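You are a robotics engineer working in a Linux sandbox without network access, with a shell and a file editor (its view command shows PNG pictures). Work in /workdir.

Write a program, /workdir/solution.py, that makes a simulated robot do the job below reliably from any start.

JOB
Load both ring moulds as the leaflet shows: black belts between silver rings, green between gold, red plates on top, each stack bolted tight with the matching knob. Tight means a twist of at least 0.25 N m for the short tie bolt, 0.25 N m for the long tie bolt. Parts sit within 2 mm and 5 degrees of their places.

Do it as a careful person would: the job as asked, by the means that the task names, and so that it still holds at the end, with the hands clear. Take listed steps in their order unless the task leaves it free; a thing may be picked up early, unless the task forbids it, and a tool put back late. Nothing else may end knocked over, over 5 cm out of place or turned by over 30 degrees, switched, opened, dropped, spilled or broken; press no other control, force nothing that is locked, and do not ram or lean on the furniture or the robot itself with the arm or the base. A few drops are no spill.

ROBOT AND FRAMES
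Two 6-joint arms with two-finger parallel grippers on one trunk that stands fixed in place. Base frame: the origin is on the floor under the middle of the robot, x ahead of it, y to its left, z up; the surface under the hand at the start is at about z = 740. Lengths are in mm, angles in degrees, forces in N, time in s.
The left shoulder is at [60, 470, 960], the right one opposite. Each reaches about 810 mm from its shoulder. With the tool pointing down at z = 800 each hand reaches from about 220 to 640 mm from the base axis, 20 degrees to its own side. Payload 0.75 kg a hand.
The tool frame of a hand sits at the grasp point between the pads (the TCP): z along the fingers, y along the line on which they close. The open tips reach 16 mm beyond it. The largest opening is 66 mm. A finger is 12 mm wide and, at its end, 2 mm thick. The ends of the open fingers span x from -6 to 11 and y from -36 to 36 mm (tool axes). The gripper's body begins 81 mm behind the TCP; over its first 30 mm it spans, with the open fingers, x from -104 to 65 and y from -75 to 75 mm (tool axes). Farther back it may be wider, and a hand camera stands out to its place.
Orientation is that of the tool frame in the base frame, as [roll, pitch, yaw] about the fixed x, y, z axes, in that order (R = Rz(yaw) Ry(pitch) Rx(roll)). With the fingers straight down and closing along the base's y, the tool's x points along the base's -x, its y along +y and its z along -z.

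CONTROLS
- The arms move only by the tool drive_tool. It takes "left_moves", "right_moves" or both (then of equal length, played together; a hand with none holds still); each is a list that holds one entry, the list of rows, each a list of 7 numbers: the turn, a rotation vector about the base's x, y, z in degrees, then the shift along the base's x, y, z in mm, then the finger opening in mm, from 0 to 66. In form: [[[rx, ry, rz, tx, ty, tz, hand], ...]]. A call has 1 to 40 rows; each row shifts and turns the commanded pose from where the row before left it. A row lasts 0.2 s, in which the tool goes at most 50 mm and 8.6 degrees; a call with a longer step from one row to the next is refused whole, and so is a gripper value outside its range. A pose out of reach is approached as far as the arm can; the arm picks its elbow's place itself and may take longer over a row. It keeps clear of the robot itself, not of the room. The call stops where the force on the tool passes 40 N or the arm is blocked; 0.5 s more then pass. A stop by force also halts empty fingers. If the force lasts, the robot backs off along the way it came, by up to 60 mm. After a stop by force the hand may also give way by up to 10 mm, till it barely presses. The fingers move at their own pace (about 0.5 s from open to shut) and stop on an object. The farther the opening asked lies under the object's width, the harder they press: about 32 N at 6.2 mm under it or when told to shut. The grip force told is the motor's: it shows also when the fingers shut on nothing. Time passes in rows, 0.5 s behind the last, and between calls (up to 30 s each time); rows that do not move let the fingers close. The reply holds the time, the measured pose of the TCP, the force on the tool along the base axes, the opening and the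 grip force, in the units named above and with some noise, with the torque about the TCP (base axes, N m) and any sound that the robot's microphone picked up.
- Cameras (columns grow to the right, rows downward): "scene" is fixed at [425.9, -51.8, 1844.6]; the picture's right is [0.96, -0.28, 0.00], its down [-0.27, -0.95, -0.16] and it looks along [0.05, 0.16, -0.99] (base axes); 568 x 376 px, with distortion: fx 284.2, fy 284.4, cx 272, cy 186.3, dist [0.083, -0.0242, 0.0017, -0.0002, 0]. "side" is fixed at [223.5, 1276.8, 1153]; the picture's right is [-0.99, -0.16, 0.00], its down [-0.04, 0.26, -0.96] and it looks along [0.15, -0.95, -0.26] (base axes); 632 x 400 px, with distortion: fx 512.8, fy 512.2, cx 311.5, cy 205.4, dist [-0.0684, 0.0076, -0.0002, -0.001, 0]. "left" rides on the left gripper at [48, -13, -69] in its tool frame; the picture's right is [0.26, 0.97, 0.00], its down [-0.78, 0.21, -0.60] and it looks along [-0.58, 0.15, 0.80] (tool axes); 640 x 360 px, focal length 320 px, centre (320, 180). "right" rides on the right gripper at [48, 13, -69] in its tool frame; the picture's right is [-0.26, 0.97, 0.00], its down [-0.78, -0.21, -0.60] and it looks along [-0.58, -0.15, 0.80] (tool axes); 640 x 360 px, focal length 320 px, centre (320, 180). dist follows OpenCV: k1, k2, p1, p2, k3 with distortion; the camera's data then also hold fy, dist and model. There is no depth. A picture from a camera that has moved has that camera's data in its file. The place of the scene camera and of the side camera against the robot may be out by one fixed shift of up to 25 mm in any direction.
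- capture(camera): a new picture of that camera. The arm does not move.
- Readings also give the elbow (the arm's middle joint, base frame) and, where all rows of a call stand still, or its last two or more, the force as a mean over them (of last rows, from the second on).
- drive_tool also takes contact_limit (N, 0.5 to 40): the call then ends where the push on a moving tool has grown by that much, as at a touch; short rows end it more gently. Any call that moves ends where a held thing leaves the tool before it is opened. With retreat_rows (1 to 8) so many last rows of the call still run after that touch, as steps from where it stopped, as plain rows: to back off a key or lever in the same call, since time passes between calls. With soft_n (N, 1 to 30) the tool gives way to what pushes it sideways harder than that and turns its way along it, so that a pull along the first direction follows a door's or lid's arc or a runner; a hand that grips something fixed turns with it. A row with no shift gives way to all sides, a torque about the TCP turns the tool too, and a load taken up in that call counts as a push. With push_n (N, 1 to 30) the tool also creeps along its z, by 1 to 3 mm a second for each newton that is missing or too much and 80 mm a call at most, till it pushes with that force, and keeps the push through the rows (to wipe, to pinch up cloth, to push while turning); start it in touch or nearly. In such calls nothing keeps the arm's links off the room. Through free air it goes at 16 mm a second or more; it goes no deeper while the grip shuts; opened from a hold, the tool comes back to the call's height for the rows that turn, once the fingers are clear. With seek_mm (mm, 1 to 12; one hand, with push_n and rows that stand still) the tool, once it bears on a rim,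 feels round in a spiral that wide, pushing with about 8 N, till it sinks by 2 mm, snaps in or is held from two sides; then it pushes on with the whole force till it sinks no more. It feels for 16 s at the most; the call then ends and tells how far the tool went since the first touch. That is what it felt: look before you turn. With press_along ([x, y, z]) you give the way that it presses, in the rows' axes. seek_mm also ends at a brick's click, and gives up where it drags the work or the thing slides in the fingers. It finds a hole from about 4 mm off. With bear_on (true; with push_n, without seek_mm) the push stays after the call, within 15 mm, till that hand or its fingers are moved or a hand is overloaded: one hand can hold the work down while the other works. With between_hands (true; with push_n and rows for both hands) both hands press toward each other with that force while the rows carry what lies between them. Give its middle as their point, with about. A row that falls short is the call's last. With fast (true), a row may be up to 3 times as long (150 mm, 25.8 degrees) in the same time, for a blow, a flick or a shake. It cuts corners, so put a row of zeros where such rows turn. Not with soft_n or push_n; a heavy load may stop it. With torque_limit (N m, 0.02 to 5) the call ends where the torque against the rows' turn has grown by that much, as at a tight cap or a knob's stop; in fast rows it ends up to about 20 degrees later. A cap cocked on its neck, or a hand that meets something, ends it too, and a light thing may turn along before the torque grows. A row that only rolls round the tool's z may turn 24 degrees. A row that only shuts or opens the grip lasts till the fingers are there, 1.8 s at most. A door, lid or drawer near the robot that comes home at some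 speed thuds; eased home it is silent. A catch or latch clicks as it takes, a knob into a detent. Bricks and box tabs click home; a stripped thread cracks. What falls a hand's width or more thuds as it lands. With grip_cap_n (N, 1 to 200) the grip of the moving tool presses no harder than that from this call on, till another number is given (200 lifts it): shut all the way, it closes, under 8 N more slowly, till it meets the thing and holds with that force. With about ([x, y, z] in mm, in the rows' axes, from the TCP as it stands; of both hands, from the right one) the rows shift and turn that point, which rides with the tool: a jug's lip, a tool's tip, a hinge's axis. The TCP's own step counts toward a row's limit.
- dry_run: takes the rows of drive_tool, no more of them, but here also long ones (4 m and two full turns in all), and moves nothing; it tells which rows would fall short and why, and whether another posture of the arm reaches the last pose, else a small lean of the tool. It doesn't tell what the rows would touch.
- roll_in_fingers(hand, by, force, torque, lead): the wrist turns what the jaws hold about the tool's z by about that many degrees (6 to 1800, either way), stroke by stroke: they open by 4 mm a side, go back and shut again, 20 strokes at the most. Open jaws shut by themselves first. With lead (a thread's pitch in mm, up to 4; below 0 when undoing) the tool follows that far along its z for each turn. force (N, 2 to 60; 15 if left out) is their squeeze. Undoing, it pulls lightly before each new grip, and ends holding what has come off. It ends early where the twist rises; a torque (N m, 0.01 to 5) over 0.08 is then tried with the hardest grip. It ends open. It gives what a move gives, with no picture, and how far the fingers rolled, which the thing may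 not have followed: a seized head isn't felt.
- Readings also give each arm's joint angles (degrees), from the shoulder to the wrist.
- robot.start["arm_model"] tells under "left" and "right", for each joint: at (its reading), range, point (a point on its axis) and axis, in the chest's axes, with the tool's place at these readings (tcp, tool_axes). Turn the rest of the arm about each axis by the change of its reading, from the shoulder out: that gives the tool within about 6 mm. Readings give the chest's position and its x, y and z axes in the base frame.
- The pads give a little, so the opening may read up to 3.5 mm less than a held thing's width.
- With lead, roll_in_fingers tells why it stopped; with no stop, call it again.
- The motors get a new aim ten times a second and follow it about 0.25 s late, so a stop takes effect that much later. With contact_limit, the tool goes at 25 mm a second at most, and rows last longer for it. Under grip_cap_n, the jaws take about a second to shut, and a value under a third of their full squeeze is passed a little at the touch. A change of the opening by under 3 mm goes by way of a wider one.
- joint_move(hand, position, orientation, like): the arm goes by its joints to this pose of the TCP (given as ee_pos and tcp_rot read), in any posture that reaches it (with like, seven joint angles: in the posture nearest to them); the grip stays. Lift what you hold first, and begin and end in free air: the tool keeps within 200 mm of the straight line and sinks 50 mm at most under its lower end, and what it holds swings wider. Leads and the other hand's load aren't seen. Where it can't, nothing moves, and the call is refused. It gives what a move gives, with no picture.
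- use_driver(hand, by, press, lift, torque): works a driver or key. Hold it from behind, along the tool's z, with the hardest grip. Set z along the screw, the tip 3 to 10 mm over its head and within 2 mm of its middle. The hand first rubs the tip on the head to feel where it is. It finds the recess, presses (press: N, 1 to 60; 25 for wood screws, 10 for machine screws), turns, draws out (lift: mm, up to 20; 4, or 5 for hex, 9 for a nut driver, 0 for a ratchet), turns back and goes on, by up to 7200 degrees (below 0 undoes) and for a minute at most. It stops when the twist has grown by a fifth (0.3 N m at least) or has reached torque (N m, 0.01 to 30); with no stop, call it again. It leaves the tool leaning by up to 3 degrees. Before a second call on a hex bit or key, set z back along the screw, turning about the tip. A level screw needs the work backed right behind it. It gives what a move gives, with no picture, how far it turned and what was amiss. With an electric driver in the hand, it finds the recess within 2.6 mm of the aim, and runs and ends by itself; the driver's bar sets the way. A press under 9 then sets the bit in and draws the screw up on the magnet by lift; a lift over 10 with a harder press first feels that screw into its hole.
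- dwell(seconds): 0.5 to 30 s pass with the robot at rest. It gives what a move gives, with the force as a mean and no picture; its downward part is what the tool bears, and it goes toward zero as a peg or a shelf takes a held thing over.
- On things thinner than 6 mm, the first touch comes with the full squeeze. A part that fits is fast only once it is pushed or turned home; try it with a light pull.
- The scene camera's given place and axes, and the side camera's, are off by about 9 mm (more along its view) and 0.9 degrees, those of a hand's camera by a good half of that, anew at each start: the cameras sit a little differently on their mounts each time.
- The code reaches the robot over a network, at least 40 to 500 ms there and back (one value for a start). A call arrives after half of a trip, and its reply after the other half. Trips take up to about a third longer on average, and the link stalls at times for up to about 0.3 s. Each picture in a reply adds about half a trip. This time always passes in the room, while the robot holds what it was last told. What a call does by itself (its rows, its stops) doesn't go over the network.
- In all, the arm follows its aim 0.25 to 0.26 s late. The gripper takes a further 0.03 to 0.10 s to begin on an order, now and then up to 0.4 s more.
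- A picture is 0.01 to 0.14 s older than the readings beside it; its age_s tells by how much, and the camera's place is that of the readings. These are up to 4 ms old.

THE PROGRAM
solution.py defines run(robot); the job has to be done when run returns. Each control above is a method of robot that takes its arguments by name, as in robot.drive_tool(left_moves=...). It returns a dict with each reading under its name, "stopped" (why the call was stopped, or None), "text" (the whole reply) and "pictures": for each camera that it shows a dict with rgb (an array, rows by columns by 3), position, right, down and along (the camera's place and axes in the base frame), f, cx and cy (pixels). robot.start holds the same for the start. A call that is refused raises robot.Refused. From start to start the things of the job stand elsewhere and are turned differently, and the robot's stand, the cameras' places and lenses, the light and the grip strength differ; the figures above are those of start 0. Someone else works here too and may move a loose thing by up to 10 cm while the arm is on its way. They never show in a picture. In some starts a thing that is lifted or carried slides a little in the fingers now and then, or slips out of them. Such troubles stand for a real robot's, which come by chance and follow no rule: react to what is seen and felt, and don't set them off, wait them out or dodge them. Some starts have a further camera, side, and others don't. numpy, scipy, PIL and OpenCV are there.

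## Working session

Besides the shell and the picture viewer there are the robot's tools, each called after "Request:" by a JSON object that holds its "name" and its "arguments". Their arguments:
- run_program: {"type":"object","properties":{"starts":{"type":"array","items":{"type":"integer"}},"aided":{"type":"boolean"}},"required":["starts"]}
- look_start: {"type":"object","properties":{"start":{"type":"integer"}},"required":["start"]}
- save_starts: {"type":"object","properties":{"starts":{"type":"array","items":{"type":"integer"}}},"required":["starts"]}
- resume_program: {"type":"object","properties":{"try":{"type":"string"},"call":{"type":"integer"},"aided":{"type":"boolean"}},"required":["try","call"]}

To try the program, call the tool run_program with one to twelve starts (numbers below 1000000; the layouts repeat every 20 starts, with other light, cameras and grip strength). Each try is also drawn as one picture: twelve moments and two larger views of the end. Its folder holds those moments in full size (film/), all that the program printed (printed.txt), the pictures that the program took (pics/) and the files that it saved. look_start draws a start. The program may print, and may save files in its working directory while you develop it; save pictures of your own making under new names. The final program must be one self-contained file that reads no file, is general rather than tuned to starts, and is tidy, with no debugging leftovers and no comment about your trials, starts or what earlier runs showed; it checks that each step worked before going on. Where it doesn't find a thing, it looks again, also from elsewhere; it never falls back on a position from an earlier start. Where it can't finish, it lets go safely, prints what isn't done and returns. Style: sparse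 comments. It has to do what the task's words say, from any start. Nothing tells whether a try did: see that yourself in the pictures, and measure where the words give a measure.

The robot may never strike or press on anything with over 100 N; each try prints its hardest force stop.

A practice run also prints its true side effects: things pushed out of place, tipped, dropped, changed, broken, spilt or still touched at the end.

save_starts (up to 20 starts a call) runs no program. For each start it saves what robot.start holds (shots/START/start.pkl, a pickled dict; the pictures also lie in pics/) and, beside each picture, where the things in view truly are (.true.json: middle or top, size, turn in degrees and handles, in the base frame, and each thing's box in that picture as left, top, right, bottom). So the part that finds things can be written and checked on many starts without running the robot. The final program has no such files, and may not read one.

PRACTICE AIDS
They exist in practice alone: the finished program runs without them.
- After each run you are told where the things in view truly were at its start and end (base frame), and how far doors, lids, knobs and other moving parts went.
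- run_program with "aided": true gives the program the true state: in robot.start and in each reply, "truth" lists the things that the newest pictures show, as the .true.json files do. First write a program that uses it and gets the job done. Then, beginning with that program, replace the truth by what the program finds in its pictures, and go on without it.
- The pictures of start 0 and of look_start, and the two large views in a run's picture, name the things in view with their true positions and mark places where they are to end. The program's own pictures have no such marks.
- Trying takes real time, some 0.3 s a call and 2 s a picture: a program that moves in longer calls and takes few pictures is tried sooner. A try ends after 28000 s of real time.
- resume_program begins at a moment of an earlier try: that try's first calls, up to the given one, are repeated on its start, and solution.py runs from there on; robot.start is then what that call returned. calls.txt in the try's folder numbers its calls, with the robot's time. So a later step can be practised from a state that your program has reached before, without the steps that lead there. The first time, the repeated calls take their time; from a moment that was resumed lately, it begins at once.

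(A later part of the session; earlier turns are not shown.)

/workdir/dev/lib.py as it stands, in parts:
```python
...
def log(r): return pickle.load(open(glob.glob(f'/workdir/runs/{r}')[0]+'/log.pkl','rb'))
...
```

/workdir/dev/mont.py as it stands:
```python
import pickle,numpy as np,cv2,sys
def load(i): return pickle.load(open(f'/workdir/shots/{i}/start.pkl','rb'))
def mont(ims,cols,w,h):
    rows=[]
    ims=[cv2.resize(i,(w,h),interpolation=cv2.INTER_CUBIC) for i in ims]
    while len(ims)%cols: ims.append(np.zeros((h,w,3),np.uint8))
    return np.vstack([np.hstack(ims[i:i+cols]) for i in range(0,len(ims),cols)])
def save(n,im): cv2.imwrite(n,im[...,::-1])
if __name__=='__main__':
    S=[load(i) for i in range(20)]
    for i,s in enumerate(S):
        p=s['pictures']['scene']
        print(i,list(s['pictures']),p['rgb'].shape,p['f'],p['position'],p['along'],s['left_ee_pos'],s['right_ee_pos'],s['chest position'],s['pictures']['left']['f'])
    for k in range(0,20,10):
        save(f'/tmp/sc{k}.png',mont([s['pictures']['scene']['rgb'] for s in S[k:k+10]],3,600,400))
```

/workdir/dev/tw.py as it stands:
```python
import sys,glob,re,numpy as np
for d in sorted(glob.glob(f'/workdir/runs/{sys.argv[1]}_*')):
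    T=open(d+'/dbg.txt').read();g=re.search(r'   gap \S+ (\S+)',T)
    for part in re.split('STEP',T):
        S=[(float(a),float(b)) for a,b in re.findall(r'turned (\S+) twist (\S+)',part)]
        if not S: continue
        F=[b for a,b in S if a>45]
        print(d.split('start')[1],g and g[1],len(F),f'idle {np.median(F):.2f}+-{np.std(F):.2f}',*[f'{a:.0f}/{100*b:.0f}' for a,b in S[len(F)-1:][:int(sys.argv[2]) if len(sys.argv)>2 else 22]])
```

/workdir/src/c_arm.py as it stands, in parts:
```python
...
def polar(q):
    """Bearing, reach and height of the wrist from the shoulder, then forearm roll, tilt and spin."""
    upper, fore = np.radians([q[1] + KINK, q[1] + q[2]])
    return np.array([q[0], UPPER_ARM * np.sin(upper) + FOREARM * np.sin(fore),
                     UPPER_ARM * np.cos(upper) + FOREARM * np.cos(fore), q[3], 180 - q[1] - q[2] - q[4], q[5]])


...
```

View /workdir/start0/pics/000_scene.png

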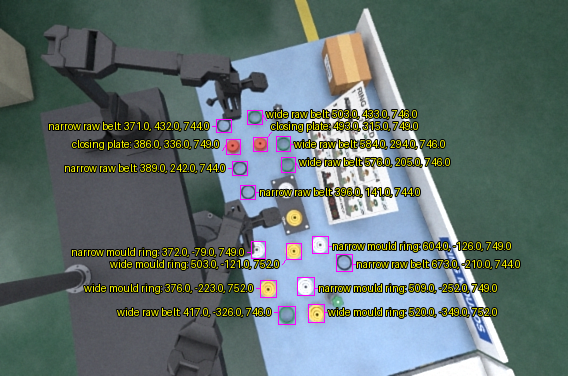

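```bash
cd /workdir; sed -n 425,546p runs/025_start6/dbg.txt | grep -E "settle|stroke|STEP|FAILED|bolt tilt" | cut -c1-150 | tail -90; head -c 1500 runs/025_start6/calls.txt; tail -12 runs/025_start6/calls.txt | cut -c1-400
```

```text
   stroke [2.4 1.5 4. ] turned 48.96 twist 0.05
   settle [494.3  -4.6 847.9] miss [-0.9 -0.4 -1.1] calls 3
   stroke [2.4 1.6 3.5] turned 49.76 twist 0.09
   settle [494.2  -4.5 847.4] miss [-1.3 -0.8 -1.5] calls 0
   stroke [2.3 1.4 3.5] turned 50.65 twist 0.09
   settle [494.2  -4.7 847.4] miss [-2.7 -1.  -6.2] calls 3
   stroke [2.5 1.3 3.4] turned 50.65 twist 0.09
   settle [494.3  -4.7 847.3] miss [-3.1  0.1 -2.6] calls 3
   stroke [2.4 1.5 3. ] turned 49.38 twist 0.08
   settle [494.2  -4.6 847. ] miss [-2.1 -0.5 -2.6] calls 3
   stroke [2.5 1.3 3. ] turned 50.24 twist 0.11
   settle [494.3  -4.8 846.9] miss [-1.8 -0.8 -5. ] calls 3
   stroke [2.4 1.3 2.8] turned 51.53 twist 0.06
   settle [494.2  -4.8 846.7] miss [-2.5 -0.  -4.7] calls 3
   stroke [2.5 1.3 2.5] turned 50.21 twist 0.06
   settle [494.3  -4.8 846.4] miss [-2.2 -0.6 -3.9] calls 3
   stroke [2.4 1.3 2.3] turned 50.38 twist 0.07
   settle [494.2  -4.8 846.2] miss [-3.4 -0.1 -6. ] calls 3
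   stroke [2.5 1.4 2.3] turned 50.5 twist 0.1
   settle [494.4  -4.7 846.2] miss [-3.  -1.2 -3.5] calls 3
   stroke [2.3 1.4 2. ] turned 50.96 twist 0.1
   settle [494.1  -4.7 846. ] miss [-3.7 -0.4 -4.7] calls 3
   stroke [2.3 1.4 1.7] turned 50.66 twist 0.07
   settle [494.2  -4.7 845.7] miss [-3.5  0.3 -4.9] calls 3
   stroke [2.3 1.4 1.6] turned 50.44 twist 0.09
   settle [494.1  -4.7 845.6] miss [-3.6  0.9 -5.7] calls 3
   stroke [2.6 1.  1.8] turned 49.36 twist 0.33
   settle [494.4  -5.  845.7] miss [-4.  -0.7 -8.2] calls 3
   stroke [2.3 1.3 1.3] turned 49.34 twist 0.08
   settle [494.1  -4.8 845.3] miss [-4.4 -0.6 -6.9] calls 3
   stroke [2.6 1.1 1.2] turned 50.88 twist 0.09
   settle [494.4  -4.9 845.1] miss [-4.8  0.8 -7.8] calls 3
   stroke [2.6 1.4 0.8] turned 51.1 twist 0.1
   settle [494.4  -4.7 844.8] miss [-4.4 -0.1 -7.6] calls 3
   stroke [2.5 1.2 0.7] turned 49.31 twist 0.07
   settle [494.3  -4.9 844.6] miss [-4.9 -0.2 -8.2] calls 3
   stroke [2.6 1.3 0.6] turned 49.39 twist 0.08
   settle [494.5  -4.8 844.5] miss [-5.3  0.4 -8.5] calls 3
   stroke [2.7 1.3 0.5] turned 50.36 twist 0.1
   settle [494.6  -4.8 844.4] miss [-5.9  0.4 -9.9] calls 3
   settle [494.7  -4.6 844.3] miss [ -7.7  -0.5 -13.4] calls 3
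   settle [494.5  -5.  844.3] miss [-6.3  0.4 -7.8] calls 3
   stroke [2.6 1.4 0.4] turned 50.22 twist 0.07
   settle [494.4  -4.6 844.3] miss [ -6.9  -0.3 -12.5] calls 3
   settle [494.4  -4.8 844.1] miss [-5.5  0.1 -8.9] calls 3
   stroke [2.7 1.4 0.3] turned 50.19 twist 0.07
   settle [494.5  -4.6 844.2] miss [-6.1 -0.2 -9.4] calls 3
   stroke [2.6 1.4 0. ] turned 49.29 twist 0.08
   settle [494.4  -4.7 843.9] miss [ -6.6  -0.1 -10.4] calls 3
   settle [494.4  -4.8 843.6] miss [-5.6 -0.7 -9.9] calls 3
   settle [494.5  -4.8 843.6] miss [-4.9  0.  -6.9] calls 3
   settle [494.4  -4.8 843.8] miss [-6.6 -0.4 -8.5] calls 3
   stroke [ 2.7  1.4 -0.3] turned 6.78 twist 0.05
   settle [494.5  -4.7 843.7] miss [-6.9 -0.4 -9. ] calls 3
   settle [494.3  -4.6 843.5] miss [ -6.7  -0.3 -10.5] calls 3
   settle [494.5  -4.8 843.8] miss [-5.9 -0.8 -8.2] calls 3
   stroke [ 2.5  1.2 -0.3] turned 49.2 twist 0.18
   settle [494.3  -4.9 843.7] miss [-7.5  0.2 -9.7] calls 3
   settle [494.5  -4.9 843.5] miss [-7.1  0.4 -9.5] calls 3
   settle [494.6  -4.8 843.5] miss [ -7.6   0.8 -10.2] calls 3
   settle [494.7  -4.8 843.6] miss [ -8.5   0.1 -10.4] calls 3
   settle [494.6  -4.9 843.7] miss [ -9.   -0.6 -11.5] calls 3
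   settle [494.7  -4.7 843.4] miss [-7.5  0.4 -9.4] calls 3
   settle [494.8  -4.9 843.3] miss [-8.1  0.1 -8.3] calls 3
   stroke [ 2.8  1.2 -0.5] turned 1.62 twist 0.11
   settle [494.6  -4.9 843.4] miss [-8.   0.8 -9.9] calls 3
   settle [494.6  -4.8 843.5] miss [ -8.7  -0.  -10.2] calls 3
   settle [494.6  -4.8 843.8] miss [ -8.6   0.9 -10.5] calls 3
   settle [494.9  -4.7 843.6] miss [ -8.5  -0.2 -10.6] calls 3
   settle [494.7  -4.8 843.9] miss [ -9.2  -0.8 -10.1] calls 3
   stroke [ 3.   1.3 -0.5] turned 48.12 twist 0.11
   settle [494.8  -4.8 843.4] miss [-8.6  0.8 -8. ] calls 3
   stroke [ 3.2  1.4 -0.9] turned 45.35 twist 0.26
   settle [495.   -4.7 843. ] miss [-8.3 -0.8 -9.5] calls 3
FAILED stopped in row 10 (right hand): the force on the tool passed its limit at 40 N (the readings are from after the stop); the commanded pose is no
1 1.9 s joint_move
2 4.4 s joint_move
3 4.6 s capture
4 7.9 s drive_tool
5 8.1 s capture
6 10.6 s drive_tool
7 10.8 s capture
8 13.3 s drive_tool
9 13.4 s capture
10 18.7 s drive_tool
11 22.0 s drive_tool
12 22.1 s capture
13 24.6 s drive_tool
14 24.8 s capture
15 27.4 s drive_tool
16 27.5 s capture
17 33.6 s drive_tool
18 38.9 s drive_tool
19 39.0 s capture
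20 41.5 s drive_tool
21 41.6 s capture
22 45.5 s drive_tool
23 45.7 s capture
24 48.6 s drive_tool
25 48.7 s capture
26 52.2 s drive_tool
27 52.4 s capture
28 56.0 s drive_tool
29 56.3 s capture
30 59.2 s drive_tool
31 59.3 s capture
32 63.4 s drive_tool
33 63.5 s capture
34 65.7 s drive_tool
35 65.8 s capture
36 68.0 s drive_tool
37 68.1 s capture
38 73.3 s drive_tool
39 79.4 s drive_tool
40 79.5 s capture
41 81.9 s drive_tool
42 82.1 s capture
43 85.7 s drive_tool
44 85.8 s capture
45 88.7 s drive_tool
46 88.8 s capture
47 91.9 s drive_tool
48 92.0 s capture
49 95.0 s drive_tool
50 95.2 s capture
51 98.1 s drive_tool
52 98.2 s capture
53 101.9 s drive_tool
54 102.1 s capture
55 104.1 s drive_tool
56 104.2 s capture
57 106.3 s drive_tool
58 106.4 s capture
59 112.4 s drive_tool
60 112.5 s capture
61 116.8 s drive_tool
62 117.0 s capture
63 119.5 s drive_tool
64 119.6 s capture
65 121.3 s drive_tool
66 122.4 s drive_tool
67 127.4 s drive_tool
68 127.5 s capture
69 129.5 s drive_tool
70 131.0 s drive_tool
71 132.4 s drive_tool
72 132.5 s capture
73 134.0 s drive_tool
74 135.5 s drive_tool
75 137.2 s drive_tool
76 137.3 s c1108 1961.0 s capture
1109 1964.0 s drive_tool
1110 1965.5 s drive_tool
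1111 1967.0 s drive_tool
1112 1968.4 s drive_tool
1113 1969.9 s drive_tool
1114 1972.7 s drive_tool
1115 1975.6 s drive_tool
1116 1976.4 s joint_move
1117 1979.6 s drive_tool
1118 1980.4 s joint_move
1119 1986.7 s drive_tool
```

```bash
cd /workdir/dev; cat > /tmp/t1.py <<'E'
from lib import *
for r in ('025_start6','025_start2','025_start11','025_start19','025_start16'):
    L=log(r)['moves']
    print(r)
    for hand in ('left','right'):
        M=[m for m in L if m['hand']==hand]
        print(' ',hand,' | '.join(f"{m['tag'][:4]} {m['trim'][0]:.1f} {m['trim'][1]:.1f} {m['trim'][2]:.1f} {m['trim'][4]:.1f}" for m in M[20::35]))
E
cp /tmp/t1.py t1.py; python3 t1.py; python3 - <<'E'
import pickle
s=pickle.load(open('/workdir/shots/0/start.pkl','rb'))
print(s.keys()); print(s['text'][:1500])
E
```

```text
025_start6
  left plac -0.0 0.1 0.1 -0.2 | pick 0.0 0.2 -0.1 -0.1 | rela 0.0 0.1 0.1 -0.1 | chec 0.1 0.1 0.1 -0.1 | turn 0.2 0.4 -0.2 0.1 | turn 0.5 0.1 -0.1 0.1
  right pick 0.0 0.0 -0.0 -0.0 | pick -0.0 -0.1 0.1 -0.1 | plac 0.0 0.1 0.1 0.0 | pick 0.0 -0.1 0.5 -0.5 | plac -0.1 0.0 0.6 -0.2 | turn -0.1 -0.3 0.8 -0.4 | turn -0.1 -0.6 0.8 -0.8 | turn 0.1 -0.8 0.8 -0.8 | turn 0.2 -0.8 0.8 -0.8 | turn 0.3 -0.8 0.8 -0.8 | turn 0.4 -0.8 0.8 -0.8
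025_start2
  left plac 0.1 0.0 -0.0 0.1 | pick 0.2 -0.2 0.3 -0.0 | plac 0.1 -0.2 0.4 -0.1 | plac 0.1 -0.4 0.7 -0.2 | chec 0.1 -0.4 0.7 -0.2 | turn 0.1 -0.3 0.4 -0.1 | turn 0.2 0.3 -0.6 0.4 | turn 0.1 0.8 -0.8 0.8 | turn -0.1 0.8 -0.8 0.8
  right pick 0.1 0.0 0.1 -0.0 | pick 0.1 0.2 -0.0 -0.1 | pick 0.1 0.3 0.0 -0.1 | pick 0.2 0.2 -0.0 -0.2 | pick -0.1 0.0 -0.0 0.0
025_start11
  left pick -0.1 0.0 -0.0 0.0 | pick -0.0 0.1 0.0 -0.0 | pick -0.0 -0.2 0.2 -0.1 | pick 0.0 0.0 0.0 -0.1 | rela -0.0 -0.0 0.2 -0.0 | turn 0.0 -0.4 0.3 0.1
  right pick -0.1 0.2 0.0 -0.2 | pick -0.2 0.2 0.1 -0.2 | pick -0.1 0.0 0.2 -0.1 | plac -0.1 0.2 -0.0 -0.1 | take -0.2 0.1 -0.1 -0.1 | turn -0.2 0.3 -0.2 -0.0
025_start19
  left plac 0.0 -0.1 0.1 -0.0 | rela 0.1 -0.1 0.3 -0.2 | pick 0.1 -0.1 0.3 -0.1 | plac 0.2 -0.3 0.4 -0.2 | turn 0.1 -0.5 0.7 -0.4 | turn 0.0 -0.4 0.8 -0.5
  right plac -0.1 -0.1 0.1 -0.1 | plac -0.1 -0.3 0.4 -0.3 | pick -0.0 -0.1 0.5 -0.4 | pick -0.1 0.0 0.3 -0.4 | turn -0.1 0.1 0.1 -0.3 | turn -0.0 0.3 -0.6 0.2 | turn 0.1 0.8 -0.8 0.6
025_start16
  left plac -0.0 0.0 -0.0 -0.0 | pick -0.1 -0.0 0.1 -0.2 | pick -0.1 0.0 -0.1 0.1 | pick 0.1 0.0 -0.1 0.1 | turn 0.0 0.1 0.1 0.1 | turn 0.8 0.3 0.2 -0.4 | turn 0.8 0.0 0.7 -0.8
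  right plac -0.0 -0.2 0.0 0.1 | pick 0.1 -0.0 0.2 -0.1 | plac -0.1 0.0 0.3 -0.1 | plac -0.3 -0.1 0.4 -0.2 | inse -0.3 -0.3 0.4 -0.1 | inse -0.3 -0.3 0.4 -0.1 | turn -0.4 -0.3 0.1 0.3 | turn -0.5 -0.6 0.1 0.8 | turn -0.6 -0.4 -0.7 0.8 | turn -0.6 -0.6 -0.5 0.8 | turn -0.7 -0.8 -0.4 0.8 | turn -0.8 -0.8 -0.6 0.8 | turn -0.8 -0.8 -0.2 0.8 | turn -0.8 -0.8 -0.4 0.8 | turn -0.8 -0.8 -0.1 0.8
dict_keys(['stopped', 'text', 'clock', 'left_ee_pos', 'left_tcp_rot', 'left_wrist_force', 'left_moment', 'left_opening', 'left_grip_force', 'left_joint angles', 'left_elbow', 'right_ee_pos', 'right_tcp_rot', 'right_wrist_force', 'right_moment', 'right_opening', 'right_grip_force', 'right_joint angles', 'right_elbow', 'chest position', 'chest axes', 'pictures', 'arm_model'])
clock: 0.0
left_ee_pos: [414.8, 363.9, 1006.1]
left_tcp_rot: [179.8, -0.9, 179.9]
left_wrist_force: [-0.1, -0.7, 0.3]
left_moment: [0.0, 0.0, -0.02]
left_opening: 66.0
left_grip_force: 0.1
left_joint angles: [16.6, 3.6, 0.0, 96.0, 0.1, 81.4, 16.5]
left_elbow: [135.0, 448.1, 1256.1]
right_ee_pos: [352.0, -6.4, 989.6]
right_tcp_rot: [-179.1, -0.6, -179.7]
right_wrist_force: [1.9, 0.5, 0.7]
right_moment: [-0.06, 0.03, -0.02]
right_opening: 66.0
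right_grip_force: 0.0
right_joint angles: [57.8, 46.8, 0.0, 30.2, 0.1, 104.1, 57.5]
right_elbow: [197.9, -250.0, 1122.1]
chest position: [0.2, 0.0, 960.0]
chest axes: [[1.0, 0.0, 0.0], [0.0, 1.0, 0.0], [0.0, 0.0, 1.0]]
```

```bash
cd /workdir/dev; sed -n 244,264p ../runs/025_start8/dbg.txt | cut -c1-200; sed -n 42,52p ../runs/025_start6/dbg.txt | cut -c1-200; sed -n 288,304p ../runs/025_start2/dbg.txt | cut -c1-200; cat > t1.py <<'E'
from lib import *
import glob,os
rows=[]
for d in sorted(glob.glob('/workdir/runs/02[15]_*')):
    L=log(os.path.basename(d))['moves']
    for m in L:
        g=m['path'][-1];u=polar(g);v=polar(m['q1'])
        if u[1]<235 and u[2]<160: rows.append((u[1],d[-11:],m['hand'],m['tag'],u,v-u,g[4]))
rows.sort(key=lambda r:r[0])
last=None
for r in rows:
    k=(r[1],round(r[0]/4),round(r[4][2]/10))
    if k!=last: print(r[1],r[2],r[3],r[4].round(0),r[5].round(1),round(r[6]))
    last=k
E
python3 t1.py | head -60
```

```text
   v104 black belt [440.5   8.8 798.6] d [ 0.8 -0.  -0.5] lean [-0.2 -0.3] sc 0.64
   v104 hunt black belt [440.4   8.8 798.8] lean [-0.1 -0.1] sc 0.69 tint 1.0
STEP 13 gold green belt call 435
free 584.0 [330. -30. 740.]
   v105 green belt [ 280.7 -419.6  739.1] d [ 2.7 -5.6 -0.9] lean [0.7 0.3] sc 0.96
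right pick green belt [ 280.7 -419.6  739.1] tilt 24 cost 0.0 None t 1004.0
   v106 green belt [ 280.4 -417.2  738.8] d [-0.3  2.4 -0.3] lean [0.2 0.1] sc 0.51
   settle [ 280.4 -417.2  739.1] miss [ 14.5 -11.2  24.3] calls 6
   gap 0.0 15.4
TROUBLE the fingers missed the green belt
RETRY None
3 green[ 278. -414.] red[402. 222.] red[264. 222.]
4 green[ 278. -414.] red[402. 222.] red[264. 222.] silver[ 596. -338.]
free 584.0 [330. -30. 740.]
   v113 green belt [ 280.9 -418.7  739.1] d [ 2.9 -4.7 -0.9] lean [0.4 0.2] sc 0.97
right pick green belt [ 280.9 -418.7  739.1] tilt 24 cost 0.0 None t 1076.3
   v114 green belt [ 279.5 -418.6  737.5] d [-1.4  0.1 -1.6] lean [-0.  0.] sc 0.36
   settle [ 280.9 -418.7  739.4] miss [ 23.2 -17.6  37.2] calls 6
   gap 0.0 15.4
TROUBLE the fingers missed the green belt
RETRY None
TROUBLE the green belt is not where it was
RETRY None
15 silver[ 344. -104.] silver[ 430. -232.] silver[ 600. -124.] gold[ 442. -138.] gold[ 428. -340.] gold[ 334. -230.] black[ 622. -236.] black[336. 162.] black[430. 208.] green[544. 244.] green[ 306. -
   v33 green belt [ 311.9 -426.2  739.6] d [ 5.9  3.8 -0.4] lean [ 0.1 -0.2] sc 0.96
right pick green belt [ 311.9 -426.2  739.6] tilt 24 cost 0.0 None t 160.4
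   v34 green belt [ 311.7 -426.3  740.1] d [-0.3 -0.   0.5] lean [ 0.1 -0.1] sc 0.95
   settle [ 311.7 -426.3  740.4] miss [-0.3  0.4 10.3] calls 6
   gap 0.0 23.3
TROUBLE the fingers missed the green belt
RETRY None
15 silver[ 344. -104.] silver[ 430. -232.] silver[ 600. -124.] gold[ 442. -138.] gold[ 428. -340.] gold[ 334. -230.] black[ 622. -236.] black[336. 162.] black[430. 208.] green[544. 244.] green[ 306. -
   gap 43.0 33.3
   v132 red plate [387.    5.8 747. ] d [5.  5.8 7. ] lean [-0.  0.] sc 0.02
TROUBLE the red plate is not where it was
RETRY None
1 red[436.  80.]
   v133 red plate [430.1  86.8 740. ] d [-5.9  6.8 -0. ] lean [0.2 0.2] sc 0.94
right pick red plate [430.1  86.8 740. ] tilt 24 cost 0.0 None t 977.1
   v134 red plate [429.8  87.  739.9] d [-0.3  0.2 -0.1] lean [0.2 0.2] sc 0.93
   settle [429.8  87.  740.2] miss [0.1 0.5 0. ] calls 1
   gap 43.4 33.6
TROUBLE stopped in row 8 (right hand): the force on the tool passed its limit at 40 N (the readings are from after the stop); the commanded pose is now the measured one
RETRY None
TROUBLE stopped in row 3 (right hand): the force on the tool passed its limit at 40 N (the readings are from after the stop); the commanded pose is now the measured one
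RETRY None
TROUBLE stopped in row 3 (right hand): the force on the tool passed its limit at 40 N (the readings are from after the stop); the commanded pose is now the measured one
RETRY None
free 570.0 [ 400. -300.  740.]
/025_start8 right pick green [14. 99. 31. -2. 24.  3.] [-3.8 20.9 28.5  1.2 -0.4 -1.7] 0
/025_start6 right pick green [  9. 123.  33.   0.  24.  -1.] [ 0.   1.  13.4 -1.1  0.2  1.3] 0
/025_start8 right pick green [  6. 144. -14.  -2.  24.   1.] [-2.2 21.5 26.9  4.5 -1.1 -3.2] -18
/025_start8 right pick green [  6. 144.  -0.  -2.  24.   1.] [ -2.2  22.5  28.5 -16.1  -0.9  17.5] -13
/025_start8 right pick green [  6. 144. -13.  -2.  24.   1.] [-2.3 23.6 29.7  7.  -0.9 -6. ] -18
/025_start8 right pick green [  6. 144.   0.  -2.  24.   1.] [ -1.6  21.9  29.1 -25.8  -0.9  27.4] -13
/025_start8 right pick green [  6. 144. -13.  -2.  24.   1.] [ -1.6  23.6  28.   11.9  -0.9 -10.3] -18
/025_start8 right pick green [  6. 144.   0.  -2.  24.   1.] [ -2.2  20.6  26.8 -21.4  -1.1  22.7] -13
/025_start8 right pick green [  6. 144. -13.  -2.  24.   1.] [-2.3 21.8 26.9  4.7 -1.5 -3.9] -18
/025_start8 right pick green [  6. 145.   0.  -2.  24.   1.] [ -2.2  21.9  29.7 -16.6  -0.8  17.8] -13
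/025_start8 right pick green [  6. 145. -12.  -2.  24.   1.] [-2.6 16.2 30.1  2.2 -0.3 -2.1] -17
/025_start8 right pick green [  6. 145.   0.  -2.  24.   1.] [ -2.2  22.2  27.9 -10.9  -0.9  12.3] -12
/025_start8 right pick green [  6. 145. -13.  -2.  24.   1.] [-1.9 21.8 27.5  4.  -1.1 -2.5] -18
/025_start8 right pick green [  6. 145.   0.  -2.  24.   1.] [ -1.7  22.8  27.4 -24.1  -1.2  26. ] -13
/025_start8 right pick green [  6. 145. -13.  -2.  24.   1.] [ -1.8  21.3  30.6  15.2  -1.  -13.8] -18
/025_start8 right pick green [  6. 145.   1.  -2.  24.   1.] [ -2.   21.6  28.3 -15.3  -0.8  16.9] -12
/025_start6 right pick green [ 25. 147.  33.   0.  24.  -1.] [ 0.2  1.8  0.1 -1.5  0.1  1.7] 1
025_start14 right pick green [ 24. 149.  31.   3.  24.  -3.] [-0.2  1.5 -0.2 -3.5 -0.3  3.5] 0
/025_start8 left pick black [-38. 151. 124.   2.  24.  -2.] [-0.1 -0.4 -1.4  0.1 -0.   0.2] 32
/025_start8 left pick black [-39. 151.  35.   2.  24.  -2.] [ 0.2 -0.2 -0.6  0.3  0.2 -0.2] 2
025_start11 right pick green [ 23. 153.  32.   3.  24.  -4.] [ 0.   1.7 -0.8  0.4  0.1 -0.7] 1
/025_start6 left pick black [-14. 154.  33.   2.  24.  -2.] [-0.   1.5 -0.9 -4.6 -0.2  4.6] 1
/025_start8 right pick green [  4. 162. 103.   2.  23.  -3.] [-1.6 17.1 21.5 -1.5 -1.6  2.3] 26
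/025_start8 right pick green [  3. 164. 116.  -8.  23.   7.] [-1.9 21.6 32.8  0.3 -2.   0.6] 30
/025_start8 right pick gold [ 32. 166.  31.  -2.  24.   3.] [-0.6 -0.  -1.2  9.  -0.7 -9.7] 1
/025_start6 left pick red [-31. 167.  33.   2.  24.  -2.] [-0.   0.9 -1.  -2.6 -0.2  3.2] 2
/025_start8 right pick green [  3. 168. 109.  19.  22. -20.] [-2.1 26.7 28.6 -6.3 -1.8  8.5] 28
025_start13 left pick black [ -9. 170.  33.   3.  24.  -3.] [-0.4  1.2  0.7  7.1  0.  -7.2] 2
/025_start8 right pick green [  3. 170. 107.  28.  22. -29.] [ -0.    0.3 -89.9   1.    0.   -0.9] 28
025_start13 right pick green [ 18. 172.  31.  -5.  24.   5.] [ 0.3  1.3  0.9 -2.3  0.2  2.5] 1
/025_start8 right pick green [  3. 172. 113.  -3.  22.   2.] [-2.3 31.8 29.5 -0.4 -2.5  1.7] 29
/025_start6 right pick green [  4. 173.  89.  -1.  24.   0.] [ 0.2 -0.4  7.3 -0.2 -0.9  0.2] 20
/025_start6 right pick green [  4. 173. -11.   0.  24.  -1.] [-0.5  0.4 10.4 -3.2 -0.1  2.5] -13
/025_start8 right pick green [  3. 173. 116.  -5.  22.   4.] [-2.3 29.5 32.2 -0.3 -2.   1.4] 30
/025_start8 right pick green [  3. 173. 114.  -8.  22.   7.] [-2.1 31.3 31.3  0.3 -2.6  1.7] 30
/025_start6 right pick green [  4. 173.   1.   0.  24.  -1.] [-0.3  0.4 10.6  1.7 -0.6 -2. ] -9
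025_start11 left pick black [-20. 173.  31.  -3.  24.   4.] [-0.4 -2.2  0.2  8.2 -0.1 -8.4] 1
/025_start8 right pick green [  3. 174. 113.  -5.  22.   5.] [-2.3 32.9 29.1 -0.2 -2.8  1.9] 30
/025_start8 right pick green [  3. 175. 116.  -2.  23.   1.] [-1.8 33.2 32.6 -1.5 -2.2  3.8] 30
025_start14 left pick black [-15. 178.  31.   1.  24.  -1.] [-0.1  1.3  0.9  2.9  0.2 -2.7] 1
/021_start0 left pick black [ -8. 184.  33.  -1.  24.   2.] [-0.1  2.   1.8 -1.8 -0.2  1.8] 3
/025_start6 left pick black [-10. 192. -16.   2.  24.  -1.] [ 0.   0.5 -0.3 -0.5 -0.3  0.5] -12
/025_start6 left pick black [-10. 193.  -3.   2.  24.  -1.] [ 0.   0.2 -0.8  0.1 -0.2  0.1] -8
/025_start2 right pick green [ 13. 196.  33.   4.  24.  -5.] [ 0.1  2.4  0.2 -2.9  0.2  2.7] 3
/025_start2 left pick black [-14. 196.  36.  -1.  24.   2.] [ 0.5  0.2  0.2 -2.3 -0.1  2.9] 4
/021_start2 right pick green [ 13. 196.  33.   4.  24.  -5.] [ 0.3  2.3  0.9  0.5 -0.1 -0.5] 3
/021_start2 left pick black [-14. 197.  36.  -1.  24.   2.] [ 0.1  0.2 -0.  -3.5  0.   3.8] 4
/025_start6 right pick green [ 20. 198.  90.   0.  24.  -0.] [ 0.3 -0.2 -2.4 -0.8 -0.2  1.4] 20
/021_start1 left pick black [-12. 198.  34.   2.  24.  -2.] [ 0.1  2.   0.8 -2.   0.2  2.4] 3
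/025_start6 right pick green [ 20. 198.   1.   0.  24.  -1.] [ 0.2 -0.1 -0.6  0.1 -0.3  0.4] -7
025_start14 right pick green [ 21. 198. -11.   3.  24.  -2.] [ 0.   0.9  0.3 -0.2 -0.1  0.2] -10
025_start14 right pick green [ 21. 198.   1.   3.  24.  -3.] [ 0.1  0.2 -1.   2.9 -0.1 -2.6] -6
025_start13 right pick gold [ 38. 199.  31.  -5.  24.   6.] [-0.   1.9  0.4 -0.2  0.1  0.4] 3
025_start11 right pick gold [ 39. 200.  32.   3.  24.  -4.] [-0.3  0.9  0.3  7.7 -0.2 -8.1] 3
/025_start2 right pick green [ 15. 200.  33.   4.  24.  -5.] [ 0.1  1.4  0.6 -4.7  0.3  4.7] 3
/025_start8 left pick black [-36. 200.  35.   2.  24.  -2.] [ 0.1  1.5  1.   3.   0.2 -3.1] 4
025_start11 right pick green [ 21. 203. -11.   3.  24.  -3.] [ 0.   1.  -1.3 -0.5 -0.2  0.2] -9
025_start11 right pick green [ 20. 203.   1.   3.  24.  -3.] [-0.3  0.  -1.5  0.8 -0.5 -1.1] -6
025_start11 right pick green [ 21. 204. -11.   3.  24.  -3.] [ 0.1  0.1  0.1  0.9  0.2 -0.6] -9
025_start13 left pick black [ -5. 209.  -4.   3.  24.  -2.] [-0.1 -0.5 -0.5 -2.1 -0.3  2. ] -7Exception ignored on flushing sys.stdout:
BrokenPipeError: [Errno 32] Broken pipe
```

```bash
cd /workdir; python3 dev/tw.py 025 16; python3 dev/tw.py 021 12; grep -h "" runs/023_start9/dbg.txt | grep -vE "settle|^   v[0-9]" | cut -c1-170 | head -50
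```

```text
11 33.0 29 idle 0.04+-0.05 50/29 24/39 5/14 1/20 1/28 0/17 3/49
11 33.0 29 idle 0.09+-0.06 49/39 17/56 10/7 0/27 2/79 0/23 0/25
13 32.5 29 idle 0.08+-0.02 49/14 34/40 2/37 2/36 0/36 0/30 0/26 0/31 0/23 0/21 0/25 0/23 7/6 0/9 1/16 0/14
13 32.5 28 idle 0.03+-0.02 50/2 39/36 11/23 1/25 1/30 0/34 1/36
16 26.7 26 idle 0.05+-0.02 48/8 45/2 45/4 45/6 38/30 12/9 1/18 1/22 1/26 0/26 1/25 -0/24 1/31 0/27 1/28 0/33
16 26.7 17 idle 0.08+-0.02 44/9 45/10 44/11 45/12 47/11 45/6 42/10 46/11 46/7 46/8 44/10 45/3 45/10 43/9 46/8 44/17
19 32.9 17 idle 0.14+-0.02 45/14 44/7 47/12 42/14 47/13 44/12 45/13 45/14 46/16 44/17 46/12 43/13 47/14 44/14 45/13 39/41
19 32.9 29 idle 0.10+-0.02 50/17 25/31 21/32 0/24 0/36 0/37 0/42 0/31 0/32 0/33 0/36 0/25 0/35 0/49
2 32.8 28 idle 0.06+-0.03 52/20 30/43 3/29 1/50
3 25.6 25 idle 0.11+-0.03 55/10 51/8 51/11 55/25 21/46 9/-2 1/23 0/19 -0/16 0/52
3 25.6 28 idle 0.06+-0.03 52/8 38/52 13/7 0/15 0/19 0/19 0/19 0/21 0/29 0/14 0/20 0/24 0/22 0/14 0/25 0/19
4 31.4 20 idle 0.11+-0.03 44/6 45/14 46/12 45/7 44/12 43/10 45/14 48/12 42/12 46/12 43/9 46/10 39/47 20/74
4 31.4 28 idle 0.06+-0.03 53/5 48/14 38/42 16/40 9/42 0/32 4/49
6 32.6 28 idle 0.07+-0.02 50/10 40/32 15/44 1/50 1/45 1/53 0/56
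6 32.6 29 idle 0.09+-0.06 2/11 48/11 45/26
0 32.6 27 idle 0.02+-0.06 52/-6 36/17 6/34 0/24 1/33 1/40
0 32.6 27 idle -0.05+-0.08 53/7 34/24 0/25 6/15 0/20 0/18 0/3
1 27.4 27 idle 0.02+-0.06 54/14 30/35 2/25 1/13 5/28 8/13 0/24 0/16 4/4 0/1 4/20 0/10
1 27.4 27 idle 0.04+-0.06 53/17 32/11 1/36 0/26 1/53
9 27.3 27 idle 0.02+-0.09 53/-10 17/33 1/25 0/0 10/22 1/33 -0/44 0/31
9 27.3 28 idle 0.05+-0.09 52/17 22/24 -0/13 1/6 0/21
S base 175(0.46,35.5,35.7) 177(0.54,35.5,35.7) 179(0.6,35.5,35.7) 180(0.54,35.5,35.7)
S 7rows 174(0.35,35.5,35.7) 178(0.48,35.7,35.7) 178(0.55,35.5,35.7) 178(0.47,35.5,35.7)
S fast 175(0.51,35.7,35.9) 180(0.43,35.5,35.7) 181(0.36,35.5,35.5) 193(0.24,35.5,35.7)
S slow 177(0.58,35.7,35.5) 178(0.39,35.5,35.5) 184(0.19,35.5,35.5) 190(0.43,35.5,35.7)
S deep 178(0.56,34.4,33.6) 193(0.49,33.6,33.4) 197(0.49,34.0,33.6) 200(0.56,42.2,33.6)
S shallow 176(0.55,35.5,35.7) 181(0.51,35.7,35.5) 181(0.43,35.5,35.5) 182(0.39,35.5,35.5)
S down 175(0.5,35.5,35.7) 189(0.38,35.7,35.7) 197(0.21,35.5,35.3) 197(0.03,35.5,34.6)
S up 167(0.29,35.5,36.1) 176(0.51,35.9,35.7) 177(0.54,35.5,35.7) 177(0.53,35.5,35.7)
S low 175(0.56,35.5,35.5) 200(0.1,35.5,35.5) 207(0.64,35.3,35.1) 209(0.58,35.7,35.1)
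S high 177(0.55,35.5,35.7) 179(0.58,35.5,35.7) 179(0.55,35.5,35.7) 180(0.56,35.5,35.7)
S roll5 174(0.52,35.9,35.9) 174(0.48,35.9,35.9) 175(0.49,35.9,35.9) 176(0.54,40.5,35.9)
S roll-5 176(0.51,35.7,35.7) 177(0.58,35.9,35.7) 199(0.51,35.7,34.9) 199(0.37,35.7,35.7)
S deeper 159(0.22,40.7,31.3) 171(0.34,40.9,31.9) 177(0.32,40.9,32.1) 180(0.41,42.0,32.1)
S base 178(0.51,35.5,35.5) 180(0.38,35.5,35.5) 189(0.3,35.5,35.7) 200(0.46,35.7,34.2)
cpu 54.45
```

```bash
cd /workdir; diff <(cat src/*.py) runs/023_start9/solution.py | grep '^>' | sed -n '/def run/,$p' | cut -c1-220 | awk '/import pickle as/{exit} {print}' | tail -50; grep -vE "settle|^   v[0-9]" runs/022_start9/dbg.txt | cut -c1-170 | head -40; cat runs/023_start9/printed.txt | tail
```

```text
> def run(robot):
>     job=restore(robot);m=job.moulds[1];arm=m.arm;job.busy=arm;bolt=m.bolt;seat=m.seat(bolt)
>     knob=job.see_knob(arm.look(),bolt,seat,(4,4,6),1);total=0
>     def G(tilt=38,x=2.5,z=7,h=16.5,roll=0): return frame((x,0,z),(0,180+tilt,0))@frame(turn=(roll,0,0))@frame(-UP*h)
>     def send(commands,**k):
>         rows,pose=[],arm.flange(arm.command)
>         for q in commands:
>             end=arm.flange(q);rows.append([*turn_between(pose,end).tolist(),*(end-pose)[:3,3].tolist(),0.]);pose=end
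>         arm.command=q;arm.read(robot.drive_tool(right_moves=[rows],**k))
>         if arm.reply['stopped']: arm.command=arm.q-arm.offset
>     def stroke(a,b,n=10,grip=G(),down=1,**k):
>         nonlocal knob,total
>         c=knob[:3,3];arm.swing(c,grip,a,7);arm.settle(c,grip,a,(2,3,2),3);arm.shut();g=arm.gap
>         send([arm.rest(arm.reach(c-UP*down,grip,s)) for s in np.linspace(a,b,n+1)[1:]],**k)
>         r=arm.reply
>         arm.release(54)
>         before,knob=knob,job.see_knob(arm.look(),bolt,c,(4,4,3),1)
>         s=np.sign(a-b);t=s*((s*(bearing(before[:3,0])-bearing(knob[:3,0]))+3)%60-3);total+=t
>         return f"{total:.0f}({r['right_moment'][2]},{g},{r['right_opening']}){'!' if r['stopped'] else ''}"
>     for name,k in (('base',{}),('7rows',dict(n=7)),('fast',dict(n=3,fast=True)),('slow',dict(n=30)),('deep',dict(grip=G(z=0))),('shallow',dict(grip=G(z=12,x=3.5))),
>          ('down',dict(down=8)),('up',dict(down=-6)),('low',dict(grip=G(h=13.5))),('high',dict(grip=G(h=20))),('roll5',dict(grip=G(roll=5))),('roll-5',dict(grip=G(roll=-5))),('deeper',dict(grip=G(z=-10,x=0))),('base',{}
>         while total<120: stroke(26,max(-26,26-(135-total)))
>         try: dbg('S',name,*[stroke(24,-24,**k) for i in range(4)])
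>         except Trouble as e: dbg('S',name,e);arm.release(54)
>         while total>145: stroke(-22,22)
> 
S 22 -22 lim 0.05 hand 43.48 turned 44.25 total 44.25 z -0.12 0.03 [0.15, -0.08, 0.11] [-1.7, -2.9, 0.0] 
S 22 -22 lim 0.05 hand 43.69 turned 44.84 total 89.09 z -0.44 0.03 [0.11, 0.0, 0.12] [-0.7, -1.0, -0.8] 
S 22 -22 lim 0.05 hand 43.39 turned 44.23 total 133.32 z -0.68 -0.15 [0.18, -0.2, 0.11] [-5.0, -5.7, 0.0] 
S 22 -22 lim 0.05 hand 8.39 turned 8.67 total 141.98 z -0.8 -0.08 [-0.01, -0.29, -0.14] [-5.2, -2.5, 0.3] stopped in row 4 (right hand): the torque grew by the amount ask
S 22 -22 lim 0.05 hand 6.05 turned 5.14 total 147.12 z -0.69 -0.17 [0.02, -0.39, -0.15] [-5.0, -2.6, -0.6] stopped in row 3 (righ
S 22 -22 lim 0.05 hand 1.32 turned 1.33 total 148.45 z -0.73 -0.03 [0.02, -0.24, -0.18] [-5.8, -3.2, 0.9] stopped in row 3 (righ
S 22 -22 lim 0.1 hand 19.71 turned 15.38 total 163.83 z -0.84 0.12 [-0.1, -0.14, -0.17] [-0.9, -1.1, -0.6] stopped in row 9 (righ
S 22 -22 lim 0.1 hand 5.37 turned 0.56 total 164.39 z -0.96 -0.14 [-0.04, -0.3, -0.31] [-2.2, -1.3, -0.9] stopped in row 3 (righ
S 22 -22 lim 0.1 hand 4.97 turned -0.18 total 164.21 z -0.87 -0.05 [0.1, -0.29, -0.21] [-4.3, -0.8, 0.4] stopped in row 3 (righ
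S 22 -22 lim 0.15 hand 5.08 turned 0.21 total 164.42 z -0.72 -0.18 [0.07, -0.35, -0.26] [-5.4, -1.2, -0.6] stopped in row 3 (righ
S 22 -22 lim 0.15 hand 14.91 turned 4.41 total 168.84 z -0.5 0.2 [0.06, -0.3, -0.18] [-3.3, -1.4, 0.6] stopped in row 6 (righ
S 22 -22 lim 0.15 hand 2.0 turned -0.39 total 168.44 z -0.74 0.13 [0.09, -0.24, -0.34] [-4.6, -0.6, 0.3] stopped in row 3 (righ
S 22 -22 lim 0.2 hand 1.46 turned -0.92 total 167.53 z -0.65 -0.13 [0.1, -0.26, -0.37] [-3.5, -1.0, -0.1] stopped in row 3 (righ
S 22 -22 lim 0.2 hand 1.67 turned 0.06 total 167.59 z -0.95 -0.17 [0.06, -0.28, -0.35] [-5.4, -2.6, 0.0] stopped in row 3 (righ
S 22 -22 lim 0.2 hand 10.48 turned 0.21 total 167.8 z -0.67 -0.19 [0.11, -0.28, -0.15] [-5.1, -1.4, 0.4] stopped in row 5 (righ
S 22 -22 lim 0.25 hand 12.03 turned 0.18 total 167.98 z -0.72 -0.15 [0.07, -0.25, -0.15] [-2.8, -1.2, 0.5] stopped in row 5 (righ
S 22 -22 lim 0.25 hand 12.28 turned 0.25 total 168.23 z -0.84 -0.11 [-0.04, -0.32, -0.2] [-2.4, -2.6, 0.1] stopped in row 5 (righ
S 22 -22 lim 0.25 hand 12.43 turned 0.28 total 168.51 z -0.75 0.02 [-0.11, -0.1, -0.21] [-0.2, 1.3, 0.1] stopped in row 5 (righ
S 22 -22 lim 0.3 hand 17.22 turned 2.73 total 171.24 z -0.83 0.04 [-0.19, 0.04, -0.23] [2.1, 1.7, 1.5] stopped in row 7 (righ
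S 22 -22 lim 0.3 hand 16.63 turned 0.16 total 171.4 z -0.86 -0.03 [-0.03, -0.28, -0.19] [-2.7, -1.6, -0.2] stopped in row 7 (righ
S 22 -22 lim 0.3 hand 17.68 turned 0.5 total 171.9 z -0.69 0.0 [-0.04, -0.3, -0.2] [-1.8, -2.0, -0.5] stopped in row 7 (righ
S 22 -22 lim 0.35 hand 24.81 turned 2.77 total 174.67 z -0.72 0.1 [-0.19, -0.02, -0.19] [1.4, 0.6, -0.3] stopped in row 9 (righ
S 22 -22 lim 0.35 hand 23.49 turned 1.8 total 176.47 z -0.78 0.09 [-0.05, -0.05, -0.11] [-0.6, -0.2, -0.5] stopped in row 9 (righ
S 22 -22 lim 0.35 hand 5.56 turned -0.02 total 176.45 z -0.8 0.02 [0.12, -0.29, -0.16] [-3.8, -1.9, 0.3] stopped in row 3 (righ
S 22 -22 lim 0.4 hand 41.86 turned 0.15 total 176.6 z -0.7 0.05 [0.25, 0.01, 0.51] [-9.8, -10.2, -0.6] 
S 22 -22 lim 0.4 hand 42.39 turned 1.24 total 177.84 z -0.68 0.22 [0.35, 0.07, 0.36] [-11.1, -11.8, 0.2] 
S 22 -22 lim 0.4 hand 5.88 turned 0.57 total 178.42 z -0.7 -0.17 [0.07, -0.26, -0.25] [-4.5, -0.8, -0.1] stopped in row 4 (righ
S 22 -22 lim 0.4 hand 5.99 turned 0.75 total 179.16 z -0.77 -0.01 [0.12, -0.25, -0.12] [-3.9, -2.1, -0.2] stopped in row 4 (righ
S 22 -22 lim 0.5 hand 42.65 turned -0.26 total 178.91 z -0.74 -0.09 [0.32, 0.04, 0.38] [-10.8, -10.7, 0.5] 
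S 22 -22 lim 0.5 hand 42.76 turned 1.13 total 180.03 z -0.75 -0.04 [0.41, 0.1, 0.39] [-11.0, -11.1, 0.7] 
S 22 -22 lim 0.5 hand 42.92 turned 0.46 total 180.49 z -0.86 -0.13 [0.32, 0.08, 0.29] [-11.1, -10.0, 0.2] 
S 22 -22 lim 0.5 hand 42.82 turned 1.02 total 181.51 z -0.99 -0.16 [0.33, 0.08, 0.33] [-11.0, -9.5, 0.0] 
S -10 10 lim None hand -18.28 turned -5.81 total 175.7 z -0.59 -0.05 [0.25, -0.27, -0.45] [4.1, 5.2, -10.2] 
S -10 10 lim None hand -18.94 turned -3.35 total 172.35 z -0.76 0.11 [0.09, -0.21, -0.38] [4.9, 4.1, -6.6] 
S -10 10 lim None hand -19.2 turned -10.92 total 161.42 z -0.9 -0.09 [0.07, -0.13, -0.25] [1.8, 1.5, -4.7] 
S -10 10 lim None hand -19.69 turned -15.19 total 146.23 z -0.71 0.08 [0.09, -0.2, -0.2] [1.2, 1.8, -7.2] 
S -10 10 lim None hand -20.25 turned -19.4 total 126.84 z -0.52 0.0 [0.13, -0.27, -0.07] [-4.5, -3.3, -6.5] 
S -10 10 lim None hand -20.84 turned -21.39 total 105.45 z -0.62 0.02 [-0.01, -0.34, -0.07] [-3.7, -1.2, -7.6] 
S -10 10 lim None hand -20.15 turned -20.01 total 85.44 z -0.47 0.02 [0.05, -0.17, -0.09] [-3.4, -0.9, -7.2] 
cpu 14.98
```

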